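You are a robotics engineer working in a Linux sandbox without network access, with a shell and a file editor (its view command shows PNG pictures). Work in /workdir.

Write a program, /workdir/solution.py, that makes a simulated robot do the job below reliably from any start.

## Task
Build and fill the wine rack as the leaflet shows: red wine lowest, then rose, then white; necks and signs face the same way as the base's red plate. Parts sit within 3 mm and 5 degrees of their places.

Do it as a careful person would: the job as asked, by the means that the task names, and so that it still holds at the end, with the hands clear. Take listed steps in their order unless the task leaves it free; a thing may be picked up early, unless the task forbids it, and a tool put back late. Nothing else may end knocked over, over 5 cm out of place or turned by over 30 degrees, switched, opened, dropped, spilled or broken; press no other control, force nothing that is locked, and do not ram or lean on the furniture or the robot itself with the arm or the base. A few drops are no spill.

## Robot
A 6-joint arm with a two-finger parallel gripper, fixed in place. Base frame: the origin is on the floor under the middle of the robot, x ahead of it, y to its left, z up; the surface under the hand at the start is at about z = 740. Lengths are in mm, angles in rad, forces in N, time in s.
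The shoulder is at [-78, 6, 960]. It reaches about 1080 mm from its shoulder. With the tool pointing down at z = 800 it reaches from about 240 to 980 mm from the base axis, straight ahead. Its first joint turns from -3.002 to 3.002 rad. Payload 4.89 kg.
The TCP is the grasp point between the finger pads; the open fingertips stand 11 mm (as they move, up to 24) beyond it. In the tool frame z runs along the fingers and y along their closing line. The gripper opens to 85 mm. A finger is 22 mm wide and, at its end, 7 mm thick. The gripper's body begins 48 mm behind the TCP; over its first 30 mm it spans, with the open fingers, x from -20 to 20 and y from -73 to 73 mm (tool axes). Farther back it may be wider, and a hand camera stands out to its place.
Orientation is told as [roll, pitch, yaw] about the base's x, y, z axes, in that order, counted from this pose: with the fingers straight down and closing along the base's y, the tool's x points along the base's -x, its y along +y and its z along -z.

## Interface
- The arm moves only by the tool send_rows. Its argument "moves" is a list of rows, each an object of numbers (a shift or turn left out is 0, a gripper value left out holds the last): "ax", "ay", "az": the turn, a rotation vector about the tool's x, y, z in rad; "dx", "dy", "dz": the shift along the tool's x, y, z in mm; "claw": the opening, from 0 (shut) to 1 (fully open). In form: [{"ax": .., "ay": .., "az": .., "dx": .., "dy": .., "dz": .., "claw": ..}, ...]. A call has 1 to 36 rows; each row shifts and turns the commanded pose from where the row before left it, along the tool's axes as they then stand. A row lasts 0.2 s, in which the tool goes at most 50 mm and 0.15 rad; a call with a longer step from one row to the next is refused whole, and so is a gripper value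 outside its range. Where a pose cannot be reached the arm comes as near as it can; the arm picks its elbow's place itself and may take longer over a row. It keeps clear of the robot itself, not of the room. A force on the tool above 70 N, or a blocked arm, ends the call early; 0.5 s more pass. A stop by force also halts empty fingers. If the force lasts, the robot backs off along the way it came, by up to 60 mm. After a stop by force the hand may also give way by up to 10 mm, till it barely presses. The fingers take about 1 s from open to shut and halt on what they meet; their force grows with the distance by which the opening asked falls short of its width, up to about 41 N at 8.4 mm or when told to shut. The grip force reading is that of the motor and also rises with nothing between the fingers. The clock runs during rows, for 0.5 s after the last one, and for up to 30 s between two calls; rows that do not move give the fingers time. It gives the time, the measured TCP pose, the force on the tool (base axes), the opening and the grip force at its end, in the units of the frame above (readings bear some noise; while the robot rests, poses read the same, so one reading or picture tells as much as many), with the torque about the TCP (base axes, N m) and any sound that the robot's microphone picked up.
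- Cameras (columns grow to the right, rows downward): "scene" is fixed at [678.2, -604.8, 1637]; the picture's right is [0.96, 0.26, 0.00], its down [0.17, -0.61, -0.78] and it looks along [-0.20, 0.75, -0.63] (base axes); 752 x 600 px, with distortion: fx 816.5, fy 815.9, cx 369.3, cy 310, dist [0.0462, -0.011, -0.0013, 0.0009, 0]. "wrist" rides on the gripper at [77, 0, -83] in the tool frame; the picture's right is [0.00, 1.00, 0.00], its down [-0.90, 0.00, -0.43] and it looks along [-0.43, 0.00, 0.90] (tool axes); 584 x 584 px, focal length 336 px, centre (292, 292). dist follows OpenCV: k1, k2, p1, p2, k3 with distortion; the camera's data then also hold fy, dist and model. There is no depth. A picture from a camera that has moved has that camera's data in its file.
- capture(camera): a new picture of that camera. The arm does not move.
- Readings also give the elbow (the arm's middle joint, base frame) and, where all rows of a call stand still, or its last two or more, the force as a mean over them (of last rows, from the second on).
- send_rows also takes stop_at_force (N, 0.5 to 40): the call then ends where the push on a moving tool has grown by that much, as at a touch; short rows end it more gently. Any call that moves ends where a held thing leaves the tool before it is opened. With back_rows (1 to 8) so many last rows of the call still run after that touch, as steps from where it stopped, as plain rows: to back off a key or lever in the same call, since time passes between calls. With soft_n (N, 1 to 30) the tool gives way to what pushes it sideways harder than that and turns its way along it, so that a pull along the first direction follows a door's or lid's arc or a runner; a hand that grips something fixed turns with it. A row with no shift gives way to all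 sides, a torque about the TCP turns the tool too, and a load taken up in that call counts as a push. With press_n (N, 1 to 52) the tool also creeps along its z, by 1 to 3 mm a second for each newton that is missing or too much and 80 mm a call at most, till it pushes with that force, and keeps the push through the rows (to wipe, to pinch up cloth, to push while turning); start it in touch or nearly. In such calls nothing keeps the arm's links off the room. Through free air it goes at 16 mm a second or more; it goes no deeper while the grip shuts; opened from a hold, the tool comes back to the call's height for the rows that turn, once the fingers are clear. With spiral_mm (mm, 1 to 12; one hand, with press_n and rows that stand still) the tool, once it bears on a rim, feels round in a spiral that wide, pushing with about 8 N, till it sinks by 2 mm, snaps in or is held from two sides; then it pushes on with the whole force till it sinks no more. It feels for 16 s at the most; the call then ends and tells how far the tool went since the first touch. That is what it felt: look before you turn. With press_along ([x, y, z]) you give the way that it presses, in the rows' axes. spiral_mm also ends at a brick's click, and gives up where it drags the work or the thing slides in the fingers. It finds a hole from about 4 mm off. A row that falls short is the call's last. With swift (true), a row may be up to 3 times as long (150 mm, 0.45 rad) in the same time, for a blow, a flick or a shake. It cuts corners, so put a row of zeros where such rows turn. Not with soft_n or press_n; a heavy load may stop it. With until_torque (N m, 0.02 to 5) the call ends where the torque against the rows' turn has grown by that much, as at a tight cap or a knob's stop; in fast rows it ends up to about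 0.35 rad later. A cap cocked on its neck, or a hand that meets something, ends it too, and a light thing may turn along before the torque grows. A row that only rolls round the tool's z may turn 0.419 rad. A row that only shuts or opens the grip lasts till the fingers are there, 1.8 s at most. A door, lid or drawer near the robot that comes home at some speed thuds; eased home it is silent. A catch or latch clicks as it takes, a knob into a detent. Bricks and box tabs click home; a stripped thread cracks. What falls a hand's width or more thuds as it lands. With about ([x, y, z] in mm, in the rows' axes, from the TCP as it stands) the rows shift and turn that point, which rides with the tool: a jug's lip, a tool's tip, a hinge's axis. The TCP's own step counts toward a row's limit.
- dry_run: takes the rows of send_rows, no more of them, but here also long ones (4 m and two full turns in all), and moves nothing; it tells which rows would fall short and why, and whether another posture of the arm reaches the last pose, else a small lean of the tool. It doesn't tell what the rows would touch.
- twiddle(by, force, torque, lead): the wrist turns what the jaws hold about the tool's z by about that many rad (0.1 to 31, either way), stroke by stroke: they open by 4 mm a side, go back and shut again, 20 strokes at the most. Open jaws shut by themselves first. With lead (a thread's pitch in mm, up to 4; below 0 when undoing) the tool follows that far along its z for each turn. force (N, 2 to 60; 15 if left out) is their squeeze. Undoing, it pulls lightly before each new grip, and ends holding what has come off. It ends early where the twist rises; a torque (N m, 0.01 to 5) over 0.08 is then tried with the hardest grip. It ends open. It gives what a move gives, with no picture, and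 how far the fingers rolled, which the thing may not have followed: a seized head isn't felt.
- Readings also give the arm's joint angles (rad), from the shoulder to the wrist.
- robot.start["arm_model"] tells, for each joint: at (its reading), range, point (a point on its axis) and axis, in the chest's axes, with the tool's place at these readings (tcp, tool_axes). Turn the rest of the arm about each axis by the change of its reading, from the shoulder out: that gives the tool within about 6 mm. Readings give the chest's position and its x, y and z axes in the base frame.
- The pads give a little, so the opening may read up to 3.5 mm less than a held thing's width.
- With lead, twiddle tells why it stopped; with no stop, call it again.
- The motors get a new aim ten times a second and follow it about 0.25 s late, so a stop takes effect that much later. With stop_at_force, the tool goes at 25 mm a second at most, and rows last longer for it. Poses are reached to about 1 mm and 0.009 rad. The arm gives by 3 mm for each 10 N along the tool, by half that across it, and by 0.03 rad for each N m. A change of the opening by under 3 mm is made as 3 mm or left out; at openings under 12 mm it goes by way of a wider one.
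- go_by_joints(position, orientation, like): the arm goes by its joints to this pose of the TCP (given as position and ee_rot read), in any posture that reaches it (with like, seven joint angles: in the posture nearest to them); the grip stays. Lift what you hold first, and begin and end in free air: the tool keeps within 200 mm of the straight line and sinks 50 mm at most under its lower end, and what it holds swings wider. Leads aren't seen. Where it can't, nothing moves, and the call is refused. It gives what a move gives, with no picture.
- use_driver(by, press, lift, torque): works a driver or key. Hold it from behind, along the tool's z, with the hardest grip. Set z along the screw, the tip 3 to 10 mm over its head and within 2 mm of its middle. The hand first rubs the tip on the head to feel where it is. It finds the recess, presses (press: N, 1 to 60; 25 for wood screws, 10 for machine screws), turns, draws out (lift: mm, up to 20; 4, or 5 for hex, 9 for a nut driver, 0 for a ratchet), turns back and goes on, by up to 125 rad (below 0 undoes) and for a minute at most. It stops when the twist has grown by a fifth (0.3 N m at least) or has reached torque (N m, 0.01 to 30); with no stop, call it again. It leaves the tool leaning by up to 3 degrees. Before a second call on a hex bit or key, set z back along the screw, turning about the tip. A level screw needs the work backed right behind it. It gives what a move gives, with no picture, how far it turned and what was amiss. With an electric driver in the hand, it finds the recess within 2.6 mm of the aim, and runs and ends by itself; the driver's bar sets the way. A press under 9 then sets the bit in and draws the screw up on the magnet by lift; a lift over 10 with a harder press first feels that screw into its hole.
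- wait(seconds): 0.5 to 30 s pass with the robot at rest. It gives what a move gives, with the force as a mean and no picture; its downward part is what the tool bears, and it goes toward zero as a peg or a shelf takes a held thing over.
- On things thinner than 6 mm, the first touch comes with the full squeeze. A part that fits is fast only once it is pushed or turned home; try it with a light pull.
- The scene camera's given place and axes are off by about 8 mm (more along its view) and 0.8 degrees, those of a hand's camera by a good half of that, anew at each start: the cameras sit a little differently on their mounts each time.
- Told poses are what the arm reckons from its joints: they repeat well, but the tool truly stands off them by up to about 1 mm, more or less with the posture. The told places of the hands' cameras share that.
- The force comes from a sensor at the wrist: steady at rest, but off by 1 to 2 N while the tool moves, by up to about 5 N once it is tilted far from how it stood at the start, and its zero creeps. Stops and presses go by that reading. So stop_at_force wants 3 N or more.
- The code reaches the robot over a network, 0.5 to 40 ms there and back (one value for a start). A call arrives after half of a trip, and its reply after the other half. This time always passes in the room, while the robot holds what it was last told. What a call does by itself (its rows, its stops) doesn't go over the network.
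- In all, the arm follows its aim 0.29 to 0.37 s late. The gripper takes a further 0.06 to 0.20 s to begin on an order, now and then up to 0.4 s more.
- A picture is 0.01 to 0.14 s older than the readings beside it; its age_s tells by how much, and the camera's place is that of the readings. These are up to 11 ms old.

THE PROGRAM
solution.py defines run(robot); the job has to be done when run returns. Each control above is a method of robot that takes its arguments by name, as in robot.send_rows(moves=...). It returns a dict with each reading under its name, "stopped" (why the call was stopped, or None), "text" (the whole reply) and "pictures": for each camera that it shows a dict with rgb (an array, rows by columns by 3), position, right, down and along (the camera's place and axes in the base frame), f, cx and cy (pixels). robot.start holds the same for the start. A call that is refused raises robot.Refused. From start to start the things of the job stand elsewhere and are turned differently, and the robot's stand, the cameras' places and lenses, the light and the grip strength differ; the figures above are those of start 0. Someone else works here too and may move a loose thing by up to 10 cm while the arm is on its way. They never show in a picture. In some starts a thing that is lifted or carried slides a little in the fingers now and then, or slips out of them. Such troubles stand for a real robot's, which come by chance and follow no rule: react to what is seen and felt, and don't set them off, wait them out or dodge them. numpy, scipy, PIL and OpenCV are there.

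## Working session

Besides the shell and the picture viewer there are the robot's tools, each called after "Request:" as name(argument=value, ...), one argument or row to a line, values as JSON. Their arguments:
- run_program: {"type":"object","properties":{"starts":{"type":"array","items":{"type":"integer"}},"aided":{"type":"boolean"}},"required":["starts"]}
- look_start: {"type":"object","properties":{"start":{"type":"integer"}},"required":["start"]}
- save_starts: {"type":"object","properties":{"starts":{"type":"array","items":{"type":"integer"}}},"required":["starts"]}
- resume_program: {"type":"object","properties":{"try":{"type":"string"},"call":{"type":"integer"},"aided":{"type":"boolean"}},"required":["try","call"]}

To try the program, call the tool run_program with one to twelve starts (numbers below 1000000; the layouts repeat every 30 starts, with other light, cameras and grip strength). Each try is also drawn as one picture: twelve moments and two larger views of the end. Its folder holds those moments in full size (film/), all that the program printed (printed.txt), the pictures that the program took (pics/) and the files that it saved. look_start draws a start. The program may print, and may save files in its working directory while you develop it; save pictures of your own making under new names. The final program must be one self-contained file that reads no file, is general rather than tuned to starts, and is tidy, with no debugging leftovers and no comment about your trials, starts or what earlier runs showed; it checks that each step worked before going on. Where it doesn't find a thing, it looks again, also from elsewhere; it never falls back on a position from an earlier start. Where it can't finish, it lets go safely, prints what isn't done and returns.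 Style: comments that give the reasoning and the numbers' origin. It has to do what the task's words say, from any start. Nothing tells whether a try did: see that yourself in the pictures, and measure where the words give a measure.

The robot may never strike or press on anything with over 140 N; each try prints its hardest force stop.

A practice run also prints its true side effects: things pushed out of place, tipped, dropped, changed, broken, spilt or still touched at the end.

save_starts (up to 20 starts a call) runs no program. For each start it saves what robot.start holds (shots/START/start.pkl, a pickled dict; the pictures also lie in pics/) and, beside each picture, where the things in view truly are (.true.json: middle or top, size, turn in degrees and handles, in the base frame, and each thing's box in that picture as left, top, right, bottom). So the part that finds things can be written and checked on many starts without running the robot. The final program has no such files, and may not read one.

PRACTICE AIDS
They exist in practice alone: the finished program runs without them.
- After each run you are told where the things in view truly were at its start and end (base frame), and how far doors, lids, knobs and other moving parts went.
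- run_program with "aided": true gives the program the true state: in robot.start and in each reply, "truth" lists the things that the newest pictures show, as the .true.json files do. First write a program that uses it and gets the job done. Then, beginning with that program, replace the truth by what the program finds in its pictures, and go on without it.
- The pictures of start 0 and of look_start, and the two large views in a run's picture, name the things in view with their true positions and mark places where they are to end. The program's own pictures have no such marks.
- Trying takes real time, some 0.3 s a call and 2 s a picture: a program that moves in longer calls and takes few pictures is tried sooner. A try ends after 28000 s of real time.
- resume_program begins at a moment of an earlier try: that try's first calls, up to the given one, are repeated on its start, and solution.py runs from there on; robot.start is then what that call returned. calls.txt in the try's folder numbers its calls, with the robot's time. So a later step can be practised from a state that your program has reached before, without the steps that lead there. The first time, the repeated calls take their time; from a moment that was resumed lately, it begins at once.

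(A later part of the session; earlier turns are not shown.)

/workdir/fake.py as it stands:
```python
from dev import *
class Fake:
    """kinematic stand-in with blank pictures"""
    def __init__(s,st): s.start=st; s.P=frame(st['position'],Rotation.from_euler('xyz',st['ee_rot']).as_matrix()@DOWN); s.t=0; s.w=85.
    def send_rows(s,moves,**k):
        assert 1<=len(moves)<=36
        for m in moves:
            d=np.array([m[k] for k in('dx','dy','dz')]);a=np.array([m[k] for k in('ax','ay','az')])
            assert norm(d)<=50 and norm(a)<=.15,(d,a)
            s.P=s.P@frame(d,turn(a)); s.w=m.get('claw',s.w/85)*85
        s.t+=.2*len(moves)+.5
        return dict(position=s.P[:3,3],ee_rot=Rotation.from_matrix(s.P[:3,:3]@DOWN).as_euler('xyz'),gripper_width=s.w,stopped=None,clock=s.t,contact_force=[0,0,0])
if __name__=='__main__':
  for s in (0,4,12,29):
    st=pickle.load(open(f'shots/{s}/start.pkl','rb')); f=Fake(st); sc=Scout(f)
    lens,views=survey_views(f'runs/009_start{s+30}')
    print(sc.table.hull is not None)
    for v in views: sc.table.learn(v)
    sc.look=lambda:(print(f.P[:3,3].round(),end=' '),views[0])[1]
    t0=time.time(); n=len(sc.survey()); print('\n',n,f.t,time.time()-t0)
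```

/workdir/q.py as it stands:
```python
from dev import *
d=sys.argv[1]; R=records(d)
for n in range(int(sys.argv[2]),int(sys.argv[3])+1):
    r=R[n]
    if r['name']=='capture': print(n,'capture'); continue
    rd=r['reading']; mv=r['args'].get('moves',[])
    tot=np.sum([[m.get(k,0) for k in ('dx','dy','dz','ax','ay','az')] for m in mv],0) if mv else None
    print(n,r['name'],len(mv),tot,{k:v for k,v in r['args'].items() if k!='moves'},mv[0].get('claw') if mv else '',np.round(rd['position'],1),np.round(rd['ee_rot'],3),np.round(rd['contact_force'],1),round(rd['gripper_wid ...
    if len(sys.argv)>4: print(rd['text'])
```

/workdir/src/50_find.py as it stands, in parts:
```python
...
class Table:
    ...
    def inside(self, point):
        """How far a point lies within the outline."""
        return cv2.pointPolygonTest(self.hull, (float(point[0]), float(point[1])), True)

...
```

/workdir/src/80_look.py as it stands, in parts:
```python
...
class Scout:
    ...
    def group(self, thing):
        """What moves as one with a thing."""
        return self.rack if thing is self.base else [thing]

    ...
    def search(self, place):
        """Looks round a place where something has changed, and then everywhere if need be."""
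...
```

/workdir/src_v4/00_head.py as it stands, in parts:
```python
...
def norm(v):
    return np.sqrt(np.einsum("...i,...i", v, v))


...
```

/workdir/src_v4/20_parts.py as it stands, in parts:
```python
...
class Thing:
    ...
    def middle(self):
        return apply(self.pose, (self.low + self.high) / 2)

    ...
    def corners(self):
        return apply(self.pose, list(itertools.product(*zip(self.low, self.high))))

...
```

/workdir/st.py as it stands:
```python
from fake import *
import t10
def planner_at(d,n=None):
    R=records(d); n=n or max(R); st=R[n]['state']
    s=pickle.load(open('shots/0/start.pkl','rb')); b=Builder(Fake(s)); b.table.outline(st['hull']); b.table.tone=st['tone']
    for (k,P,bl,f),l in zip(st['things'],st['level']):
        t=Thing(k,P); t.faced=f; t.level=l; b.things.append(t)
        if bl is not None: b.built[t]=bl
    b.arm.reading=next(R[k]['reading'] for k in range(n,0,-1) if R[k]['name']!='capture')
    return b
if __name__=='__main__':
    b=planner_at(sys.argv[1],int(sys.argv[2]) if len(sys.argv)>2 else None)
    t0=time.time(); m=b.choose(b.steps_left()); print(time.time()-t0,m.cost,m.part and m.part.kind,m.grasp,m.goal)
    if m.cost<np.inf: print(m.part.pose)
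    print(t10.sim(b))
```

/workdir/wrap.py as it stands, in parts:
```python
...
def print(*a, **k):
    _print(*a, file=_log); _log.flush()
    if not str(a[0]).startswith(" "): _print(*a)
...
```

Request:
run_program(
  starts=[240,245,250,253,254,255,257,260,263,264,265,266],
)

```text
start 240: the program ran to its end; ended at 987 s after 468 calls; force stops 0; side effects: none; picture: runs/028_start240/film.png
truly, at the start (base frame, mm): rack base middle [352.0, 521.0, 758.0], turned -131.0 degrees; dark neck rail middle [119.0, 625.0, 762.0], turned -42.0 degrees; oak bottle rail middle [44.0, 493.0, 758.0], turned -53.0 degrees; red wine quarter bottle middle [205.0, 374.0, 834.0], turned -144.0 degrees; red wine quarter bottle middle [497.0, 431.0, 834.0], turned -12.0 degrees; pale side board middle [432.0, 268.0, 773.0], turned 41.0 degrees; pale side board middle [432.0, 211.0, 773.0], turned 45.0 degrees; dark neck rail middle [136.0, 665.0, 762.0], turned -43.0 degrees; oak bottle rail middle [45.0, 561.0, 758.0], turned -45.0 degrees; rose wine quarter bottle middle [416.0, 357.0, 834.0], turned 137.0 degrees; rose wine quarter bottle middle [540.0, 347.0, 834.0], turned 150.0 degrees; pale side board middle [486.0, 208.0, 773.0], turned 42.0 degrees; pale side board middle [518.0, 180.0, 773.0], turned 40.0 degrees; dark neck rail middle [161.0, 712.0, 762.0], turned -46.0 degrees; oak bottle rail middle [27.0, 654.0, 758.0], turned 137.0 degrees; white wine quarter bottle middle [735.0, 211.0, 834.0], turned 29.0 degrees
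truly, at the end (base frame, mm): rack base middle [352.0, 521.0, 758.0], turned -131.0 degrees; dark neck rail middle [311.0, 558.0, 942.0], turned -131.0 degrees; oak bottle rail middle [394.0, 485.0, 782.0], turned -131.0 degrees; red wine quarter bottle middle [386.0, 545.0, 812.0], turned -131.0 degrees; red wine quarter bottle middle [333.0, 485.0, 812.0], turned -131.0 degrees; pale side board middle [413.0, 591.0, 977.0], turned -41.0 degrees; pale side board middle [293.0, 452.0, 899.0], turned -41.0 degrees; dark neck rail middle [311.0, 557.0, 864.0], turned -131.0 degrees; oak bottle rail middle [394.0, 485.0, 860.0], turned -131.0 degrees; rose wine quarter bottle middle [333.0, 486.0, 890.0], turned 49.0 degrees; rose wine quarter bottle middle [385.0, 547.0, 890.0], turned -131.0 degrees; pale side board middle [413.0, 591.0, 899.0], turned -41.0 degrees; pale side board middle [292.0, 452.0, 821.0], turned -41.0 degrees; dark neck rail middle [311.0, 557.0, 786.0], turned -131.0 degrees; oak bottle rail middle [394.0, 486.0, 938.0], turned 49.0 degrees; white wine quarter bottle middle [386.0, 546.0, 968.0], turned 49.0 degrees
Setback: the arm was stopped: stopped in row 7: the held thing left the tool; the commanded pose is now the measured one.
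The side board has slipped out.
Setback: the arm was stopped: stopped in row 5: the held thing left the tool; the commanded pose is now the measured one.
The oak rail has slipped out.
The rack is built and filled.
real s 858 cpu 83

start 245: the program ran to its end; ended at 1417 s after 731 calls; force stops 0; side effects: rack body rail0 on the floor; picture: runs/028_start245/film.png
truly, at the start (base frame, mm): rack base middle [374.0, 399.0, 758.0], turned -126.0 degrees; dark neck rail middle [133.0, 648.0, 762.0], turned -34.0 degrees; oak bottle rail middle [90.0, 483.0, 758.0], turned -46.0 degrees; red wine quarter bottle middle [788.0, 106.0, 834.0], turned 165.0 degrees; red wine quarter bottle middle [651.0, 0.0, 834.0], turned 78.0 degrees; pale side board middle [483.0, 312.0, 773.0], turned 45.0 degrees; pale side board middle [506.0, 223.0, 773.0], turned 37.0 degrees; dark neck rail middle [230.0, 642.0, 762.0], turned -48.0 degrees; oak bottle rail middle [143.0, 555.0, 758.0], turned -47.0 degrees; rose wine quarter bottle middle [703.0, 506.0, 834.0], turned 171.0 degrees; rose wine quarter bottle middle [535.0, 561.0, 834.0], turned 97.0 degrees; pale side board middle [525.0, 156.0, 773.0], turned 42.0 degrees; pale side board middle [580.0, 142.0, 773.0], turned 46.0 degrees; dark neck rail middle [243.0, 700.0, 762.0], turned -47.0 degrees; oak bottle rail middle [123.0, 521.0, 758.0], turned -46.0 degrees; white wine quarter bottle middle [607.0, 323.0, 834.0], turned -61.0 degrees
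truly, at the end (base frame, mm): rack base middle [374.0, 399.0, 758.0], turned -126.0 degrees; dark neck rail middle [330.0, 432.0, 864.0], turned -126.0 degrees; oak bottle rail middle [-315.0, 403.0, 8.0], turned 104.0 degrees; red wine quarter bottle middle [356.0, 363.0, 812.0], turned -126.0 degrees; red wine quarter bottle middle [405.0, 426.0, 812.0], turned -126.0 degrees; pale side board middle [483.0, 312.0, 773.0], turned 45.0 degrees; pale side board middle [320.0, 325.0, 821.0], turned -36.0 degrees; dark neck rail middle [330.0, 432.0, 786.0], turned -126.0 degrees; oak bottle rail middle [419.0, 367.0, 782.0], turned -126.0 degrees; rose wine quarter bottle middle [405.0, 426.0, 890.0], turned -126.0 degrees; rose wine quarter bottle middle [358.0, 362.0, 890.0], turned -126.0 degrees; pale side board middle [429.0, 474.0, 821.0], turned 144.0 degrees; pale side board middle [320.0, 324.0, 899.0], turned 144.0 degrees; dark neck rail middle [243.0, 700.0, 762.0], turned -47.0 degrees; oak bottle rail middle [419.0, 367.0, 860.0], turned -126.0 degrees; white wine quarter bottle middle [607.0, 323.0, 834.0], turned -61.0 degrees
Setback: the arm was stopped: stopped in row 7: the held thing left the tool; the commanded pose is now the measured one.
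The oak rail has slipped out.
Stopped, as no oak rail can be brought to its place. Not done: oak rail, dark rail, white wine, white wine, side board, side board, black sign, red sign.
real s 1188 cpu 256

start 250: the program ran to its end; ended at 936 s after 436 calls; force stops 0; side effects: none; picture: runs/028_start250/film.png
truly, at the start (base frame, mm): rack base middle [527.0, 564.0, 758.0], turned -156.0 degrees; dark neck rail middle [199.0, 752.0, 762.0], turned 134.0 degrees; oak bottle rail middle [283.0, 479.0, 758.0], turned 138.0 degrees; red wine quarter bottle middle [450.0, 333.0, 834.0], turned 116.0 degrees; red wine quarter bottle middle [819.0, 480.0, 834.0], turned -14.0 degrees; pale side board middle [561.0, 324.0, 773.0], turned 40.0 degrees; pale side board middle [565.0, 259.0, 773.0], turned 48.0 degrees; dark neck rail middle [266.0, 772.0, 762.0], turned -47.0 degrees; oak bottle rail middle [195.0, 632.0, 758.0], turned -41.0 degrees; rose wine quarter bottle middle [745.0, 336.0, 834.0], turned -128.0 degrees; rose wine quarter bottle middle [844.0, 206.0, 834.0], turned -68.0 degrees; pale side board middle [622.0, 261.0, 773.0], turned 43.0 degrees; pale side board middle [668.0, 231.0, 773.0], turned 45.0 degrees; dark neck rail middle [303.0, 809.0, 762.0], turned 137.0 degrees; oak bottle rail middle [216.0, 674.0, 758.0], turned -44.0 degrees; white wine quarter bottle middle [907.0, 361.0, 834.0], turned 116.0 degrees
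truly, at the end (base frame, mm): rack base middle [527.0, 564.0, 758.0], turned -156.0 degrees; dark neck rail middle [505.0, 615.0, 864.0], turned -156.0 degrees; oak bottle rail middle [550.0, 514.0, 782.0], turned 24.0 degrees; red wine quarter bottle middle [567.0, 574.0, 812.0], turned -156.0 degrees; red wine quarter bottle middle [494.0, 540.0, 812.0], turned 24.0 degrees; pale side board middle [611.0, 602.0, 821.0], turned -66.0 degrees; pale side board middle [443.0, 527.0, 899.0], turned -66.0 degrees; dark neck rail middle [505.0, 614.0, 786.0], turned 24.0 degrees; oak bottle rail middle [550.0, 514.0, 860.0], turned -156.0 degrees; rose wine quarter bottle middle [494.0, 541.0, 890.0], turned -156.0 degrees; rose wine quarter bottle middle [567.0, 573.0, 890.0], turned 24.0 degrees; pale side board middle [611.0, 602.0, 899.0], turned 114.0 degrees; pale side board middle [611.0, 603.0, 977.0], turned -65.0 degrees; oak bottle rail middle [550.0, 514.0, 938.0], turned -156.0 degrees; white wine quarter bottle middle [494.0, 541.0, 968.0], turned -156.0 degrees; white wine quarter bottle middle [567.0, 573.0, 968.0], turned -157.0 degrees
SHORT [ 0.69  0.86  0.77  1.6   1.64 -1.31] [] [10.63  0.01]
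The white wine does not sit well.
SHORT [0.66 0.83 0.63 1.46 1.57 1.81] [] [10.9   0.01]
SHORT [ 0.61  0.59  0.88  1.46  1.57 -2.96] [] [10.72  0.01]
The rack is built and filled.
real s 792 cpu 75

start 253: the program ran to its end; ended at 1119 s after 529 calls; force stops 0; side effects: none; picture: runs/028_start253/film.png
truly, at the start (base frame, mm): rack base middle [477.0, 514.0, 758.0], turned -44.0 degrees; dark neck rail middle [197.0, 699.0, 762.0], turned -44.0 degrees; oak bottle rail middle [100.0, 629.0, 758.0], turned -55.0 degrees; red wine quarter bottle middle [729.0, -5.0, 834.0], turned 114.0 degrees; red wine quarter bottle middle [722.0, 388.0, 834.0], turned -66.0 degrees; pale side board middle [473.0, 279.0, 773.0], turned 45.0 degrees; pale side board middle [519.0, 234.0, 773.0], turned 52.0 degrees; dark neck rail middle [236.0, 709.0, 762.0], turned -46.0 degrees; oak bottle rail middle [337.0, 407.0, 758.0], turned -24.0 degrees; rose wine quarter bottle middle [770.0, 274.0, 834.0], turned -126.0 degrees; rose wine quarter bottle middle [616.0, 369.0, 834.0], turned 125.0 degrees; pale side board middle [553.0, 197.0, 773.0], turned 51.0 degrees; pale side board middle [616.0, 188.0, 773.0], turned 42.0 degrees; dark neck rail middle [281.0, 726.0, 762.0], turned -45.0 degrees; oak bottle rail middle [184.0, 635.0, 758.0], turned -50.0 degrees; white wine quarter bottle middle [829.0, 197.0, 834.0], turned -102.0 degrees
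truly, at the end (base frame, mm): rack base middle [477.0, 514.0, 758.0], turned -44.0 degrees; dark neck rail middle [439.0, 474.0, 786.0], turned -43.0 degrees; oak bottle rail middle [514.0, 553.0, 938.0], turned -44.0 degrees; red wine quarter bottle middle [454.0, 548.0, 812.0], turned -44.0 degrees; red wine quarter bottle middle [511.0, 492.0, 812.0], turned -44.0 degrees; pale side board middle [410.0, 577.0, 899.0], turned 47.0 degrees; pale side board middle [410.0, 577.0, 821.0], turned 47.0 degrees; dark neck rail middle [439.0, 474.0, 864.0], turned -44.0 degrees; oak bottle rail middle [515.0, 554.0, 782.0], turned 136.0 degrees; rose wine quarter bottle middle [512.0, 493.0, 890.0], turned 136.0 degrees; rose wine quarter bottle middle [453.0, 547.0, 890.0], turned -44.0 degrees; pale side board middle [543.0, 450.0, 821.0], turned 47.0 degrees; pale side board middle [543.0, 450.0, 977.0], turned -134.0 degrees; dark neck rail middle [439.0, 473.0, 942.0], turned -44.0 degrees; oak bottle rail middle [514.0, 553.0, 860.0], turned -44.0 degrees; white wine quarter bottle middle [511.0, 492.0, 968.0], turned 136.0 degrees
The rose wine does not sit well.
Setback: the arm was stopped: stopped in row 14: the held thing left the tool; the commanded pose is now the measured one.
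The side board has slipped out.
The white wine does not sit well.
Setback: the arm was stopped: stopped in row 13: the held thing left the tool; the commanded pose is now the measured one.
The black sign has slipped out.
The rack is built and filled.
real s 1016 cpu 128

start 254: the program ran to its end; ended at 982 s after 442 calls; force stops 0; side effects: none; picture: runs/028_start254/film.png
truly, at the start (base frame, mm): rack base middle [364.0, 500.0, 758.0], turned -38.0 degrees; dark neck rail middle [179.0, 697.0, 762.0], turned -49.0 degrees; oak bottle rail middle [96.0, 564.0, 758.0], turned -48.0 degrees; red wine quarter bottle middle [674.0, 648.0, 834.0], turned -85.0 degrees; red wine quarter bottle middle [726.0, 265.0, 834.0], turned -15.0 degrees; pale side board middle [491.0, 352.0, 773.0], turned 59.0 degrees; pale side board middle [491.0, 273.0, 773.0], turned 48.0 degrees; dark neck rail middle [185.0, 752.0, 762.0], turned 136.0 degrees; oak bottle rail middle [94.0, 648.0, 758.0], turned -49.0 degrees; rose wine quarter bottle middle [641.0, 401.0, 834.0], turned -176.0 degrees; rose wine quarter bottle middle [420.0, 689.0, 834.0], turned -22.0 degrees; pale side board middle [546.0, 256.0, 773.0], turned 53.0 degrees; pale side board middle [598.0, 238.0, 773.0], turned 43.0 degrees; dark neck rail middle [245.0, 762.0, 762.0], turned -45.0 degrees; oak bottle rail middle [139.0, 675.0, 758.0], turned -43.0 degrees; white wine quarter bottle middle [817.0, 422.0, 834.0], turned -169.0 degrees
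truly, at the end (base frame, mm): rack base middle [364.0, 500.0, 758.0], turned -38.0 degrees; dark neck rail middle [331.0, 457.0, 864.0], turned 142.0 degrees; oak bottle rail middle [399.0, 544.0, 860.0], turned -38.0 degrees; red wine quarter bottle middle [402.0, 483.0, 812.0], turned -38.0 degrees; red wine quarter bottle middle [338.0, 531.0, 812.0], turned 142.0 degrees; pale side board middle [292.0, 557.0, 899.0], turned 52.0 degrees; pale side board middle [437.0, 444.0, 899.0], turned 52.0 degrees; dark neck rail middle [331.0, 457.0, 942.0], turned -38.0 degrees; oak bottle rail middle [398.0, 544.0, 782.0], turned 142.0 degrees; rose wine quarter bottle middle [338.0, 531.0, 890.0], turned -38.0 degrees; rose wine quarter bottle middle [402.0, 482.0, 890.0], turned -37.0 degrees; pale side board middle [437.0, 444.0, 821.0], turned 52.0 degrees; pale side board middle [437.0, 444.0, 977.0], turned 52.0 degrees; dark neck rail middle [331.0, 456.0, 786.0], turned -38.0 degrees; oak bottle rail middle [399.0, 544.0, 938.0], turned 142.0 degrees; white wine quarter bottle middle [401.0, 482.0, 968.0], turned -38.0 degrees
The rack is built and filled.
real s 815 cpu 84

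start 255: the program ran to its end; ended at 842 s after 404 calls; force stops 0; side effects: none; picture: runs/028_start255/film.png
truly, at the start (base frame, mm): rack base middle [417.0, 458.0, 758.0], turned 51.0 degrees; dark neck rail middle [230.0, 642.0, 762.0], turned -40.0 degrees; oak bottle rail middle [151.0, 538.0, 758.0], turned -35.0 degrees; red wine quarter bottle middle [713.0, 59.0, 834.0], turned -171.0 degrees; red wine quarter bottle middle [582.0, 593.0, 834.0], turned -131.0 degrees; pale side board middle [477.0, 289.0, 773.0], turned 54.0 degrees; pale side board middle [575.0, 291.0, 773.0], turned 53.0 degrees; dark neck rail middle [253.0, 682.0, 762.0], turned -46.0 degrees; oak bottle rail middle [110.0, 655.0, 758.0], turned -45.0 degrees; rose wine quarter bottle middle [910.0, 283.0, 834.0], turned 163.0 degrees; rose wine quarter bottle middle [745.0, 438.0, 834.0], turned -147.0 degrees; pale side board middle [570.0, 207.0, 773.0], turned 48.0 degrees; pale side board middle [627.0, 200.0, 773.0], turned 38.0 degrees; dark neck rail middle [280.0, 714.0, 762.0], turned -46.0 degrees; oak bottle rail middle [183.0, 629.0, 758.0], turned -45.0 degrees; white wine quarter bottle middle [713.0, 315.0, 834.0], turned -120.0 degrees
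truly, at the end (base frame, mm): rack base middle [417.0, 458.0, 758.0], turned 51.0 degrees; dark neck rail middle [460.0, 424.0, 786.0], turned -129.0 degrees; oak bottle rail middle [375.0, 493.0, 782.0], turned -129.0 degrees; red wine quarter bottle middle [436.0, 495.0, 812.0], turned 51.0 degrees; red wine quarter bottle middle [386.0, 432.0, 812.0], turned 51.0 degrees; pale side board middle [360.0, 387.0, 899.0], turned 141.0 degrees; pale side board middle [360.0, 387.0, 821.0], turned 141.0 degrees; dark neck rail middle [461.0, 424.0, 942.0], turned -129.0 degrees; oak bottle rail middle [375.0, 493.0, 860.0], turned -129.0 degrees; rose wine quarter bottle middle [386.0, 433.0, 890.0], turned 51.0 degrees; rose wine quarter bottle middle [437.0, 495.0, 890.0], turned -130.0 degrees; pale side board middle [475.0, 530.0, 899.0], turned -39.0 degrees; pale side board middle [476.0, 530.0, 821.0], turned 141.0 degrees; dark neck rail middle [461.0, 424.0, 864.0], turned -129.0 degrees; oak bottle rail middle [375.0, 493.0, 938.0], turned -129.0 degrees; white wine quarter bottle middle [436.0, 495.0, 968.0], turned -131.0 degrees
SHORT [ 0.64  0.04  1.98  2.03  1.58 -1.82] [] [6.57 0.  ]
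SHORT [ 0.78  0.27  1.59  1.8   1.58 -0.12] [] [8.37 0.  ]
The rack is built and filled.
real s 723 cpu 68

start 257: the program ran to its end; ended at 886 s after 409 calls; force stops 0; side effects: none; picture: runs/028_start257/film.png
truly, at the start (base frame, mm): rack base middle [369.0, 478.0, 758.0], turned 40.0 degrees; oak bottle rail middle [49.0, 538.0, 758.0], turned -40.0 degrees; red wine quarter bottle middle [760.0, 207.0, 834.0], turned 29.0 degrees; red wine quarter bottle middle [819.0, 459.0, 834.0], turned -130.0 degrees; pale side board middle [442.0, 243.0, 773.0], turned 30.0 degrees; pale side board middle [508.0, 215.0, 773.0], turned 54.0 degrees; oak bottle rail middle [114.0, 577.0, 758.0], turned -44.0 degrees; rose wine quarter bottle middle [524.0, 589.0, 834.0], turned -84.0 degrees; rose wine quarter bottle middle [563.0, 361.0, 834.0], turned 166.0 degrees; pale side board middle [564.0, 197.0, 773.0], turned 40.0 degrees; pale side board middle [572.0, 144.0, 773.0], turned 45.0 degrees; oak bottle rail middle [127.0, 625.0, 758.0], turned -47.0 degrees; white wine quarter bottle middle [841.0, 105.0, 834.0], turned -97.0 degrees; white wine quarter bottle middle [725.0, 344.0, 834.0], turned 171.0 degrees; pale side board middle [616.0, 137.0, 773.0], turned 43.0 degrees; pale side board middle [659.0, 110.0, 773.0], turned 37.0 degrees
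truly, at the end (base frame, mm): rack base middle [369.0, 478.0, 758.0], turned 40.0 degrees; dark neck rail middle [404.0, 435.0, 864.0], turned -141.0 degrees; oak bottle rail middle [334.0, 520.0, 782.0], turned -140.0 degrees; red wine quarter bottle middle [395.0, 509.0, 812.0], turned -140.0 degrees; red wine quarter bottle middle [333.0, 458.0, 812.0], turned 40.0 degrees; pale side board middle [440.0, 536.0, 899.0], turned 129.0 degrees; pale side board middle [297.0, 419.0, 821.0], turned -51.0 degrees; dark neck rail middle [404.0, 435.0, 942.0], turned -141.0 degrees; oak bottle rail middle [334.0, 520.0, 938.0], turned -140.0 degrees; rose wine quarter bottle middle [394.0, 510.0, 890.0], turned 40.0 degrees; rose wine quarter bottle middle [333.0, 458.0, 890.0], turned -141.0 degrees; pale side board middle [297.0, 419.0, 899.0], turned 129.0 degrees; pale side board middle [298.0, 418.0, 977.0], turned -51.0 degrees; dark neck rail middle [404.0, 435.0, 786.0], turned -140.0 degrees; oak bottle rail middle [334.0, 520.0, 860.0], turned -141.0 degrees; white wine quarter bottle middle [334.0, 458.0, 968.0], turned -141.0 degrees
SHORT [0.77 0.51 1.58 2.09 1.61 1.65] [] [5.53 0.01]
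SHORT [0.81 0.14 2.1  2.23 1.62 1.69] [] [5.71 0.01]
SHORT [ 0.79 -0.04  1.84  1.8   1.6   1.67] [] [6.02 0.01]
The rack is built and filled.
real s 763 cpu 71

start 260: the program ran to its end; ended at 872 s after 420 calls; force stops 0; side effects: none; picture: runs/028_start260/film.png
truly, at the start (base frame, mm): rack base middle [445.0, 403.0, 758.0], turned -178.0 degrees; dark neck rail middle [249.0, 631.0, 762.0], turned -49.0 degrees; oak bottle rail middle [141.0, 530.0, 758.0], turned -52.0 degrees; red wine quarter bottle middle [760.0, 400.0, 834.0], turned 158.0 degrees; red wine quarter bottle middle [895.0, 399.0, 834.0], turned 85.0 degrees; pale side board middle [553.0, 238.0, 773.0], turned 45.0 degrees; pale side board middle [592.0, 223.0, 773.0], turned 48.0 degrees; dark neck rail middle [278.0, 665.0, 762.0], turned -43.0 degrees; oak bottle rail middle [177.0, 578.0, 758.0], turned -42.0 degrees; rose wine quarter bottle middle [737.0, 248.0, 834.0], turned -111.0 degrees; rose wine quarter bottle middle [845.0, 71.0, 834.0], turned -177.0 degrees; pale side board middle [606.0, 179.0, 773.0], turned 45.0 degrees; pale side board middle [633.0, 142.0, 773.0], turned 40.0 degrees; dark neck rail middle [324.0, 694.0, 762.0], turned -41.0 degrees; oak bottle rail middle [224.0, 588.0, 758.0], turned -46.0 degrees; white wine quarter bottle middle [899.0, 173.0, 834.0], turned -154.0 degrees
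truly, at the end (base frame, mm): rack base middle [446.0, 403.0, 758.0], turned -178.0 degrees; dark neck rail middle [444.0, 458.0, 786.0], turned 2.0 degrees; oak bottle rail middle [448.0, 349.0, 782.0], turned -178.0 degrees; red wine quarter bottle middle [486.0, 396.0, 812.0], turned -178.0 degrees; red wine quarter bottle middle [406.0, 394.0, 812.0], turned -178.0 degrees; pale side board middle [355.0, 401.0, 899.0], turned 92.0 degrees; pale side board middle [539.0, 407.0, 977.0], turned 92.0 degrees; dark neck rail middle [445.0, 459.0, 864.0], turned 2.0 degrees; oak bottle rail middle [448.0, 349.0, 860.0], turned 2.0 degrees; rose wine quarter bottle middle [407.0, 394.0, 890.0], turned -178.0 degrees; rose wine quarter bottle middle [487.0, 396.0, 890.0], turned -178.0 degrees; pale side board middle [355.0, 400.0, 977.0], turned 91.0 degrees; pale side board middle [538.0, 407.0, 899.0], turned 92.0 degrees; dark neck rail middle [445.0, 459.0, 942.0], turned 2.0 degrees; oak bottle rail middle [449.0, 349.0, 938.0], turned 2.0 degrees; white wine quarter bottle middle [487.0, 396.0, 968.0], turned -178.0 degrees
The rose wine does not sit well.
The rack is built and filled.
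real s 757 cpu 73

start 263: the program ran to its end; ended at 1084 s after 497 calls; force stops 0; side effects: none; picture: runs/028_start263/film.png
truly, at the start (base frame, mm): rack base middle [473.0, 515.0, 758.0], turned 28.0 degrees; dark neck rail middle [246.0, 692.0, 762.0], turned -45.0 degrees; oak bottle rail middle [165.0, 582.0, 758.0], turned -48.0 degrees; red wine quarter bottle middle [898.0, 512.0, 834.0], turned -117.0 degrees; red wine quarter bottle middle [921.0, 389.0, 834.0], turned -95.0 degrees; pale side board middle [518.0, 313.0, 773.0], turned 66.0 degrees; pale side board middle [570.0, 266.0, 773.0], turned 48.0 degrees; dark neck rail middle [477.0, 832.0, 762.0], turned -44.0 degrees; oak bottle rail middle [117.0, 703.0, 758.0], turned 134.0 degrees; rose wine quarter bottle middle [654.0, 453.0, 834.0], turned 35.0 degrees; rose wine quarter bottle middle [725.0, 558.0, 834.0], turned 148.0 degrees; pale side board middle [615.0, 253.0, 773.0], turned 50.0 degrees; pale side board middle [689.0, 256.0, 773.0], turned 41.0 degrees; dark neck rail middle [242.0, 774.0, 762.0], turned 126.0 degrees; oak bottle rail middle [218.0, 664.0, 758.0], turned -45.0 degrees; white wine quarter bottle middle [804.0, 433.0, 834.0], turned 167.0 degrees
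truly, at the end (base frame, mm): rack base middle [473.0, 515.0, 758.0], turned 28.0 degrees; dark neck rail middle [500.0, 466.0, 864.0], turned -152.0 degrees; oak bottle rail middle [448.0, 563.0, 782.0], turned -152.0 degrees; red wine quarter bottle middle [435.0, 503.0, 812.0], turned 28.0 degrees; red wine quarter bottle middle [506.0, 540.0, 812.0], turned -152.0 degrees; pale side board middle [555.0, 558.0, 821.0], turned 119.0 degrees; pale side board middle [555.0, 558.0, 899.0], turned 118.0 degrees; dark neck rail middle [501.0, 466.0, 942.0], turned -152.0 degrees; oak bottle rail middle [448.0, 563.0, 860.0], turned 28.0 degrees; rose wine quarter bottle middle [506.0, 540.0, 890.0], turned -152.0 degrees; rose wine quarter bottle middle [435.0, 502.0, 890.0], turned 28.0 degrees; pale side board middle [393.0, 471.0, 899.0], turned 119.0 degrees; pale side board middle [555.0, 558.0, 977.0], turned 118.0 degrees; dark neck rail middle [500.0, 466.0, 786.0], turned 28.0 degrees; oak bottle rail middle [448.0, 563.0, 938.0], turned -152.0 degrees; white wine quarter bottle middle [435.0, 503.0, 968.0], turned 28.0 degrees
Setback: the arm was stopped: stopped in row 13: the held thing left the tool; the commanded pose is now the measured one.
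The oak rail has slipped out.
The red wine does not sit well.
Setback: the arm was stopped: stopped in row 5: the held thing left the tool; the commanded pose is now the measured one.
The side board has slipped out.
The rack is built and filled.
real s 917 cpu 86

start 264: the program ran to its end; ended at 1064 s after 496 calls; force stops 0; side effects: none; picture: runs/028_start264/film.png
truly, at the start (base frame, mm): rack base middle [622.0, 546.0, 758.0], turned 48.0 degrees; dark neck rail middle [306.0, 642.0, 762.0], turned -65.0 degrees; oak bottle rail middle [254.0, 576.0, 758.0], turned -45.0 degrees; red wine quarter bottle middle [997.0, 196.0, 834.0], turned 170.0 degrees; red wine quarter bottle middle [910.0, 82.0, 834.0], turned -54.0 degrees; pale side board middle [635.0, 254.0, 773.0], turned 44.0 degrees; pale side board middle [670.0, 222.0, 773.0], turned 46.0 degrees; dark neck rail middle [365.0, 729.0, 762.0], turned -43.0 degrees; oak bottle rail middle [494.0, 371.0, 758.0], turned -71.0 degrees; rose wine quarter bottle middle [840.0, 402.0, 834.0], turned -1.0 degrees; rose wine quarter bottle middle [784.0, 472.0, 834.0], turned 101.0 degrees; pale side board middle [716.0, 211.0, 773.0], turned 49.0 degrees; pale side board middle [740.0, 165.0, 773.0], turned 40.0 degrees; dark neck rail middle [455.0, 556.0, 762.0], turned -137.0 degrees; oak bottle rail middle [160.0, 605.0, 758.0], turned 136.0 degrees; white wine quarter bottle middle [1028.0, 376.0, 834.0], turned 166.0 degrees
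truly, at the end (base frame, mm): rack base middle [626.0, 523.0, 758.0], turned 48.0 degrees; dark neck rail middle [667.0, 485.0, 942.0], turned 48.0 degrees; oak bottle rail middle [585.0, 559.0, 938.0], turned -132.0 degrees; red wine quarter bottle middle [594.0, 498.0, 812.0], turned 48.0 degrees; red wine quarter bottle middle [646.0, 559.0, 812.0], turned -132.0 degrees; pale side board middle [688.0, 591.0, 821.0], turned 138.0 degrees; pale side board middle [564.0, 454.0, 821.0], turned -42.0 degrees; dark neck rail middle [667.0, 486.0, 786.0], turned -132.0 degrees; oak bottle rail middle [585.0, 560.0, 782.0], turned -132.0 degrees; rose wine quarter bottle middle [593.0, 498.0, 890.0], turned -132.0 degrees; rose wine quarter bottle middle [647.0, 558.0, 890.0], turned 48.0 degrees; pale side board middle [688.0, 591.0, 899.0], turned -42.0 degrees; pale side board middle [688.0, 591.0, 977.0], turned -42.0 degrees; dark neck rail middle [667.0, 486.0, 864.0], turned -132.0 degrees; oak bottle rail middle [585.0, 559.0, 860.0], turned 48.0 degrees; white wine quarter bottle middle [593.0, 498.0, 968.0], turned 48.0 degrees
Setback: the arm was stopped: stopped in row 7: the held thing left the tool; the commanded pose is now the measured one.
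The dark rail has slipped out.
Setback: the dark rail is not in the fingers as it was.
Setback: the dark rail is not in the fingers as it was.
The rack is built and filled.
real s 876 cpu 79

start 265: the program ran to its end; ended at 898 s after 418 calls; force stops 0; side effects: none; picture: runs/028_start265/film.png
truly, at the start (base frame, mm): rack base middle [437.0, 315.0, 758.0], turned -35.0 degrees; dark neck rail middle [251.0, 553.0, 762.0], turned -44.0 degrees; oak bottle rail middle [146.0, 468.0, 758.0], turned -42.0 degrees; red wine quarter bottle middle [787.0, 369.0, 834.0], turned -112.0 degrees; red wine quarter bottle middle [844.0, 247.0, 834.0], turned -105.0 degrees; pale side board middle [559.0, 170.0, 773.0], turned 45.0 degrees; pale side board middle [567.0, 129.0, 773.0], turned 42.0 degrees; dark neck rail middle [302.0, 578.0, 762.0], turned -44.0 degrees; oak bottle rail middle [210.0, 473.0, 758.0], turned -41.0 degrees; rose wine quarter bottle middle [893.0, 170.0, 834.0], turned -126.0 degrees; rose wine quarter bottle middle [663.0, 332.0, 834.0], turned -109.0 degrees; pale side board middle [642.0, 146.0, 773.0], turned 43.0 degrees; pale side board middle [655.0, 96.0, 773.0], turned 47.0 degrees; dark neck rail middle [316.0, 620.0, 762.0], turned -45.0 degrees; oak bottle rail middle [219.0, 523.0, 758.0], turned -45.0 degrees; white wine quarter bottle middle [722.0, 265.0, 834.0], turned -166.0 degrees
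truly, at the end (base frame, mm): rack base middle [437.0, 315.0, 758.0], turned -35.0 degrees; dark neck rail middle [406.0, 269.0, 786.0], turned -35.0 degrees; oak bottle rail middle [468.0, 359.0, 782.0], turned 145.0 degrees; red wine quarter bottle middle [409.0, 344.0, 812.0], turned -35.0 degrees; red wine quarter bottle middle [475.0, 298.0, 812.0], turned 145.0 degrees; pale side board middle [514.0, 262.0, 977.0], turned -124.0 degrees; pale side board middle [362.0, 366.0, 977.0], turned -124.0 degrees; dark neck rail middle [407.0, 269.0, 942.0], turned -35.0 degrees; oak bottle rail middle [469.0, 359.0, 938.0], turned 145.0 degrees; rose wine quarter bottle middle [476.0, 298.0, 890.0], turned 144.0 degrees; rose wine quarter bottle middle [409.0, 343.0, 890.0], turned 146.0 degrees; pale side board middle [362.0, 367.0, 899.0], turned 56.0 degrees; pale side board middle [514.0, 262.0, 899.0], turned -125.0 degrees; dark neck rail middle [407.0, 269.0, 864.0], turned -35.0 degrees; oak bottle rail middle [469.0, 360.0, 860.0], turned 145.0 degrees; white wine quarter bottle middle [475.0, 298.0, 968.0], turned -35.0 degrees
The rack is built and filled.
real s 752 cpu 74

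start 266: the program ran to its end; ended at 1047 s after 484 calls; force stops 0; side effects: none; picture: runs/028_start266/film.png
truly, at the start (base frame, mm): rack base middle [480.0, 532.0, 758.0], turned -55.0 degrees; dark neck rail middle [210.0, 671.0, 762.0], turned -48.0 degrees; oak bottle rail middle [90.0, 565.0, 758.0], turned -46.0 degrees; red wine quarter bottle middle [419.0, 303.0, 834.0], turned 160.0 degrees; red wine quarter bottle middle [787.0, 93.0, 834.0], turned 78.0 degrees; pale side board middle [495.0, 261.0, 773.0], turned 48.0 degrees; pale side board middle [542.0, 240.0, 773.0], turned 50.0 degrees; dark neck rail middle [234.0, 706.0, 762.0], turned -44.0 degrees; oak bottle rail middle [129.0, 622.0, 758.0], turned -39.0 degrees; rose wine quarter bottle middle [630.0, 691.0, 834.0], turned 145.0 degrees; rose wine quarter bottle middle [730.0, 509.0, 834.0], turned -46.0 degrees; pale side board middle [571.0, 214.0, 773.0], turned 45.0 degrees; pale side board middle [604.0, 170.0, 773.0], turned 48.0 degrees; dark neck rail middle [250.0, 747.0, 762.0], turned -46.0 degrees; oak bottle rail middle [183.0, 629.0, 758.0], turned -45.0 degrees; white wine quarter bottle middle [683.0, 42.0, 834.0], turned -28.0 degrees
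truly, at the end (base frame, mm): rack base middle [480.0, 532.0, 758.0], turned -55.0 degrees; dark neck rail middle [435.0, 500.0, 786.0], turned 125.0 degrees; oak bottle rail middle [525.0, 564.0, 782.0], turned 125.0 degrees; red wine quarter bottle middle [464.0, 570.0, 812.0], turned 125.0 degrees; red wine quarter bottle middle [510.0, 504.0, 812.0], turned 124.0 degrees; pale side board middle [533.0, 458.0, 821.0], turned 35.0 degrees; pale side board middle [534.0, 458.0, 899.0], turned 35.0 degrees; dark neck rail middle [435.0, 501.0, 942.0], turned 125.0 degrees; oak bottle rail middle [525.0, 564.0, 860.0], turned 125.0 degrees; rose wine quarter bottle middle [463.0, 570.0, 890.0], turned -56.0 degrees; rose wine quarter bottle middle [510.0, 504.0, 890.0], turned 125.0 degrees; pale side board middle [427.0, 608.0, 899.0], turned 35.0 degrees; pale side board middle [533.0, 458.0, 977.0], turned 35.0 degrees; dark neck rail middle [435.0, 501.0, 864.0], turned 125.0 degrees; oak bottle rail middle [525.0, 565.0, 938.0], turned 125.0 degrees; white wine quarter bottle middle [463.0, 570.0, 968.0], turned -55.0 degrees
SHORT [0.84 0.62 1.4  2.02 1.57 0.22] [] [7.4 0. ]
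The rack is built and filled.
real s 874 cpu 88
```

```bash
cd /workdir; grep -n "==\|Setback\|slipped\|found\|  at \|# .* stopped: .*left" runs/028_start245/log.txt | cut -c1-150 | head -40; ls -la runs/028_start245 | head; for d in runs/028*; do grep -A1 "left the tool.*\.$" $d/log.txt | grep " at "; done
```

```text
25: == 0 oak rail True t 60 cost 2.0 0.0 [ 0. -0.  1.]
31:  # 50 stopped: stopped in row 7: the held thing left the tool; the commanded pose is now the measured one
32:Setback: the arm was stopped: stopped in row 7: the held thing left the tool; the commanded pose is now the measured one.
33:   at 0 [ 90. 483. 812.] 0.0
34:The oak rail has slipped out.
148: == 0 oak rail True t 253 cost 4.37 0.0 [ 0. -0.  1.]
170: == 1 dark rail True t 302 cost 2.0 0.0 [ 0. -0.  1.]
193: == 2 red wine True t 340 cost 3.62 1.2 [ 0.  1. -0.]
213: == 3 red wine True t 385 cost 3.71 0.4 [0. 1. 0.]
235: == 4 side board True t 429 cost 2.25 0.0 [-0. -0.  1.]
261: == 5 side board True t 467 cost 2.0 0.0 [-0. -0.  1.]
289: == 6 oak rail True t 505 cost 2.0 0.0 [ 0. -0.  1.]
311: == 7 dark rail True t 545 cost 2.0 0.0 [ 0. -0.  1.]
335: == 8 rose wine True t 582 cost 2.85 0.4 [0. 1. 0.]
355: == 9 rose wine True t 623 cost 5.61 1.2 [0. 1. 0.]
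377: == 10 side board True t 671 cost 2.31 0.0 [-0. -0.  1.]
403: == 11 side board True t 707 cost 3.09 0.0 [-0. -0.  1.]
519: == 12 red sign False t 880 cost 3.36 0 [-0.  0.  1.]
total 133900
drwxr-xr-x   4 agent agent      4096 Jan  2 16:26 .
drwxr-xr-x 110 agent agent      4096 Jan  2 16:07 ..
-rw-r--r--   1 agent agent     15515 Jan  1  1970 calls.txt
drwxr-xr-x   2 agent agent      4096 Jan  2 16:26 film
-rw-r--r--   1 agent agent   1272541 Jan  1  1970 film.png
-rw-r--r--   1 agent agent     28410 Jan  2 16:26 log.txt
drwxr-xr-x   2 agent agent     20480 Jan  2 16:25 pics
-rw-r--r--   1 agent agent       326 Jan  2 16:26 printed.txt
-rw-r--r--   1 agent agent 135610754 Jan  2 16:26 rec.pkl
   at 5 [ 530.  116. 1023.] 0.0
   at 12 [ 27. 654. 934.] 0.0
   at 0 [ 90. 483. 812.] 0.0
   at 16 [ 585.  329. 1070.] 0.0
   at 18 [ 345.  754. 1100.] 0.0
   at 0 [ 215.  588. 1010.] 0.0
   at 4 [778. 175. 954.] 0.0
   at 7 [305. 640. 996.] 0.0
```

View /workdir/runs/028_start245/film.png

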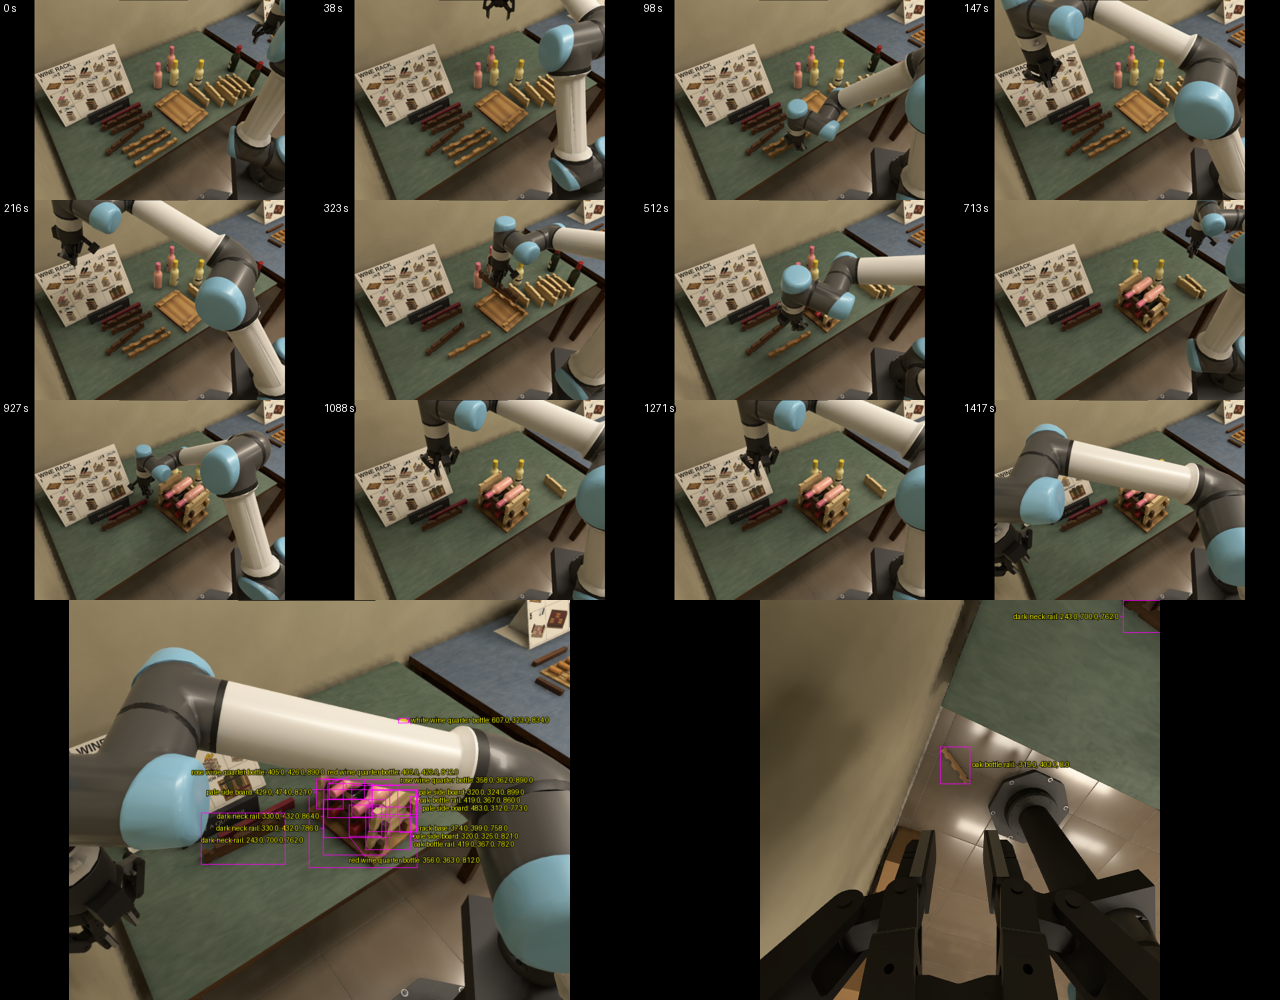

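```bash
cd /workdir && python q.py runs/028_start245 44 53 v | grep -v "^\(joint\|elbow\|chest\|ee_rot\|position\|ft_\|clock\|grasp\|gripper\|contact\|$\)" | cut -c1-220; ls runs/028_start245/pics | sed -n 40,60p | tr '\n' ' '; ls runs/028_start245/film; cat > k8.py <<'E'
from st import *
b=planner_at('runs/028_start245',45)
for t in b.things: print(t.kind,t.middle.round(),round(min(map(b.table.inside,t.corners()))),round(b.table.inside(t.middle)))
E
python k8.py
```

```text
44 capture
45 send_rows 11 [ 29.963 -44.308 174.184  -0.175  -0.062   0.242] {} 0.3411764705882353 [ 90.2 485.1 863.1] [-0.001 -0.005  2.344] [ 0.6 -0.5  0.2] 28.4 None [ 1.23  0.2   2.14  2.34  1.57 -1.12]
46 capture
47 send_rows 4 [ 1.141  0.935 25.096 -0.001  0.005 -0.002] {} None [ 90.4 483.6 838.6] [-0.002  0.004  2.344] [ 0.6 -0.5  0.3] 28.4 None [ 1.23  0.25  2.16  2.41  1.57 -1.11]
48 send_rows 13 [-0.288  0.078 60.599 -0.002 -0.004 -0.002] {'stop_at_force': 5.0} None [ 90.4 483.7 776.9] [-0.002  0.004  2.344] [ 0.6 -0.2 -0.2] 28.4 None [ 1.23  0.39  2.2   2.59  1.57 -1.11]
49 send_rows 2 [0. 0. 0. 0. 0. 0.] {} 0.0 [ 90.3 483.7 776.9] [ 0.003 -0.002  2.35 ] [ 0.9 -0.6  0.9] 16.0 None [ 1.23  0.39  2.2   2.59  1.57 -1.12]
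mean force: [0.77, -0.54, 0.1]
50 send_rows 7 [ -0.068   0.102 -34.      0.      0.      0.   ] {} None [ 89.9 483.1 811.5] [0.002 0.    2.35 ] [ 0.5 -0.4 -0.2] 0.0 stopped in row 7: the held thing left the tool; the commanded pose is now the measured
stopped in row 7: the held thing left the tool; the commanded pose is now the measured one
51 send_rows 2 [0. 0. 0. 0. 0. 0.] {} 0.0 [ 89.9 483.1 811.4] [0.002 0.    2.35 ] [ 0.5 -0.5 -0.4] 0.0 None [ 1.23  0.3   2.18  2.49  1.57 -1.12]
mean force: [0.55, -0.29, -0.3]
heard: thud, thud, thud
52 wait 0 None {'seconds': 3}  [ 89.9 483.1 811.4] [0.002 0.    2.35 ] [ 0.5 -0.3 -0.3] 0.0 None [ 1.23  0.3   2.18  2.49  1.57 -1.12]
mean force: [0.54, -0.31, -0.26]
53 send_rows 21 [-107.853  -13.03  -295.575   -0.099    0.371   -1.356] {} None [ -31.4  524.8 1086.6] [ 0.311  0.216 -2.532] [ 0.7 -0.4 -0.1] 0.0 None [ 1.64  0.19  1.5   1.53  1.91 -2.05]
044_wrist.png 046_wrist.json 046_wrist.png 048_wrist.json 048_wrist.png 051_wrist.json 051_wrist.png 054_wrist.json 054_wrist.png 056_wrist.json 056_wrist.png 067_wrist.json 067_wrist.png 069_wrist.json 069_wrist.png 072_wrist.json 072_wrist.png 074_wrist.json 074_wrist.png 076_wrist.json 076_wrist.png 00_0s.png
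01_38s.png
02_98s.png
03_147s.png
04_216s.png
05_323s.png
06_512s.png
07_713s.png
08_927s.png
09_1088s.png
10_1271s.png
11_1417s.png
rose wine [536. 561. 834.] 318 355
side board [581. 143. 773.] 51 132
leaflet [371. 919. 872.] -19 171
side board [599. 102. 773.] 35 116
side board [483. 312. 773.] 102 183
side board [618.  60. 773.] 19 100
rose wine [703. 506. 834.] 238 275
red sign [278. 716. 757.] 242 324
side board [526. 157. 773.] 22 103
side board [507. 224. 773.] 56 137
white wine [607. 324. 834.] 242 278
white wine [577. 468. 834.] 323 360
oak rail [143. 556. 758.] 103 115
oak rail [123. 522. 758.] 66 77
base [375. 399. 758.] 31 168
oak rail [ 90. 484. 758.] 17 27
dark rail [243. 701. 762.] 228 288
dark rail [230. 643. 762.] 224 238
black sign [276. 780. 776.] 195 313
red wine [653.   0. 834.] 45 82
dark rail [133. 649. 762.] 143 174
red wine [789. 106. 834.] 113 150
```

```bash
cd /workdir && cat > k9.py <<'E'
import glob,re,numpy as np
n=0
for f in sorted(glob.glob('runs/02[0-8]*/log.txt')):
    L=open(f).read().split('\n'); n+=1
    for i,l in enumerate(L):
        if 'has slipped out' in l:
            kind=l[4:l.index(' has')]
            at=next((x for x in L[i-1::-1] if x.startswith('   at ')),None)
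            fo=next((x for x in L[i:i+400] if x.startswith('   found '+kind) or x.startswith(' ==')),'')
            num=lambda s:np.array(re.search(r'\[([^\]]*)\]',s).group(1).split(),float)
            if fo.startswith('   found'): print(f[5:18],kind,'h',num(at)[2]-740,'moved',np.round(np.linalg.norm((num(fo)-num(at))[:2])),'z',num(fo)[2]-740,fo[fo.rindex('['):])
            else: print(f[5:18],kind,'h',num(at)[2]-740,'NOT FOUND',num(at))
print(n)
E
python k9.py
```

```text
022_start133/ dark rail h 87.0 moved 17.0 z 22.0 [0. 0. 1.] True
022_start149/ side board h 103.0 moved 0.0 z 33.0 [0. 0. 1.] True
023_start133/ oak rail h 72.0 moved 37.0 z 8.0 [ 0. -1.  0.] True
023_start133/ oak rail h 255.0 NOT FOUND [511. 556. 995.]
023_start138/ side board h 302.0 moved 62.0 z 33.0 [0. 0. 1.] True
023_start161/ side board h 102.0 moved 2.0 z 33.0 [0. 0. 1.] True
023_start162/ oak rail h 240.0 moved 22.0 z 8.0 [0. 1. 0.] True
023_start172/ red wine h 269.0 moved 119.0 z 23.0 [ 0.59 -0.8   0.02] False
024_start193/ red sign h 141.0 moved 32.0 z 17.0 [0. 0. 1.] True
024_start193/ red sign h 333.0 moved 49.0 z 17.0 [0. 0. 1.] True
024_start203/ side board h 272.0 moved 7.0 z 33.0 [0. 0. 1.] True
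024_start203/ red sign h 70.0 moved 66.0 z 16.0 [-0.    0.09  1.  ] False
024_start204/ side board h 102.0 moved 0.0 z 33.0 [0. 0. 1.] True
024_start208/ rose wine h 294.0 moved 17.0 z 94.0 [0. 0. 1.] True
024_start208/ black sign h 107.0 moved 25.0 z 36.0 [0. 0. 1.] True
025_start211/ oak rail h 74.0 moved 21.0 z 8.0 [0. 1. 0.] True
025_start211/ side board h 343.0 moved 70.0 z 33.0 [0. 0. 1.] True
025_start211/ side board h 308.0 moved 17.0 z 33.0 [0. 0. 1.] True
025_start211/ black sign h 283.0 moved 24.0 z 36.0 [0. 0. 1.] True
025_start215/ oak rail h 202.0 moved 19.0 z 18.0 [0. 0. 1.] True
025_start219/ dark rail h 81.0 moved 17.0 z 8.0 [0. 1. 0.] True
025_start221/ side board h 240.0 moved 29.0 z 33.0 [0. 0. 1.] True
025_start222/ side board h 301.0 moved 10.0 z 33.0 [ 0. -0.  1.] True
025_start222/ side board h 103.0 moved 17.0 z 33.0 [0. 0. 1.] True
028_start240/ side board h 283.0 moved 61.0 z 8.0 [ 0. -1.  0.] True
028_start240/ oak rail h 194.0 moved 12.0 z 18.0 [0. 0. 1.] True
028_start245/ oak rail h 72.0 NOT FOUND [ 90. 483. 812.]
028_start253/ side board h 330.0 moved 123.0 z 8.0 [ 0. -1.  0.] True
028_start253/ black sign h 360.0 moved 61.0 z 36.0 [0. 0. 1.] True
028_start263/ oak rail h 270.0 moved 36.0 z 18.0 [0. 0. 1.] True
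028_start263/ side board h 214.0 moved 6.0 z 33.0 [0. 0. 1.] True
028_start264/ dark rail h 256.0 moved 46.0 z 8.0 [ 0. -1.  0.] True
57
```

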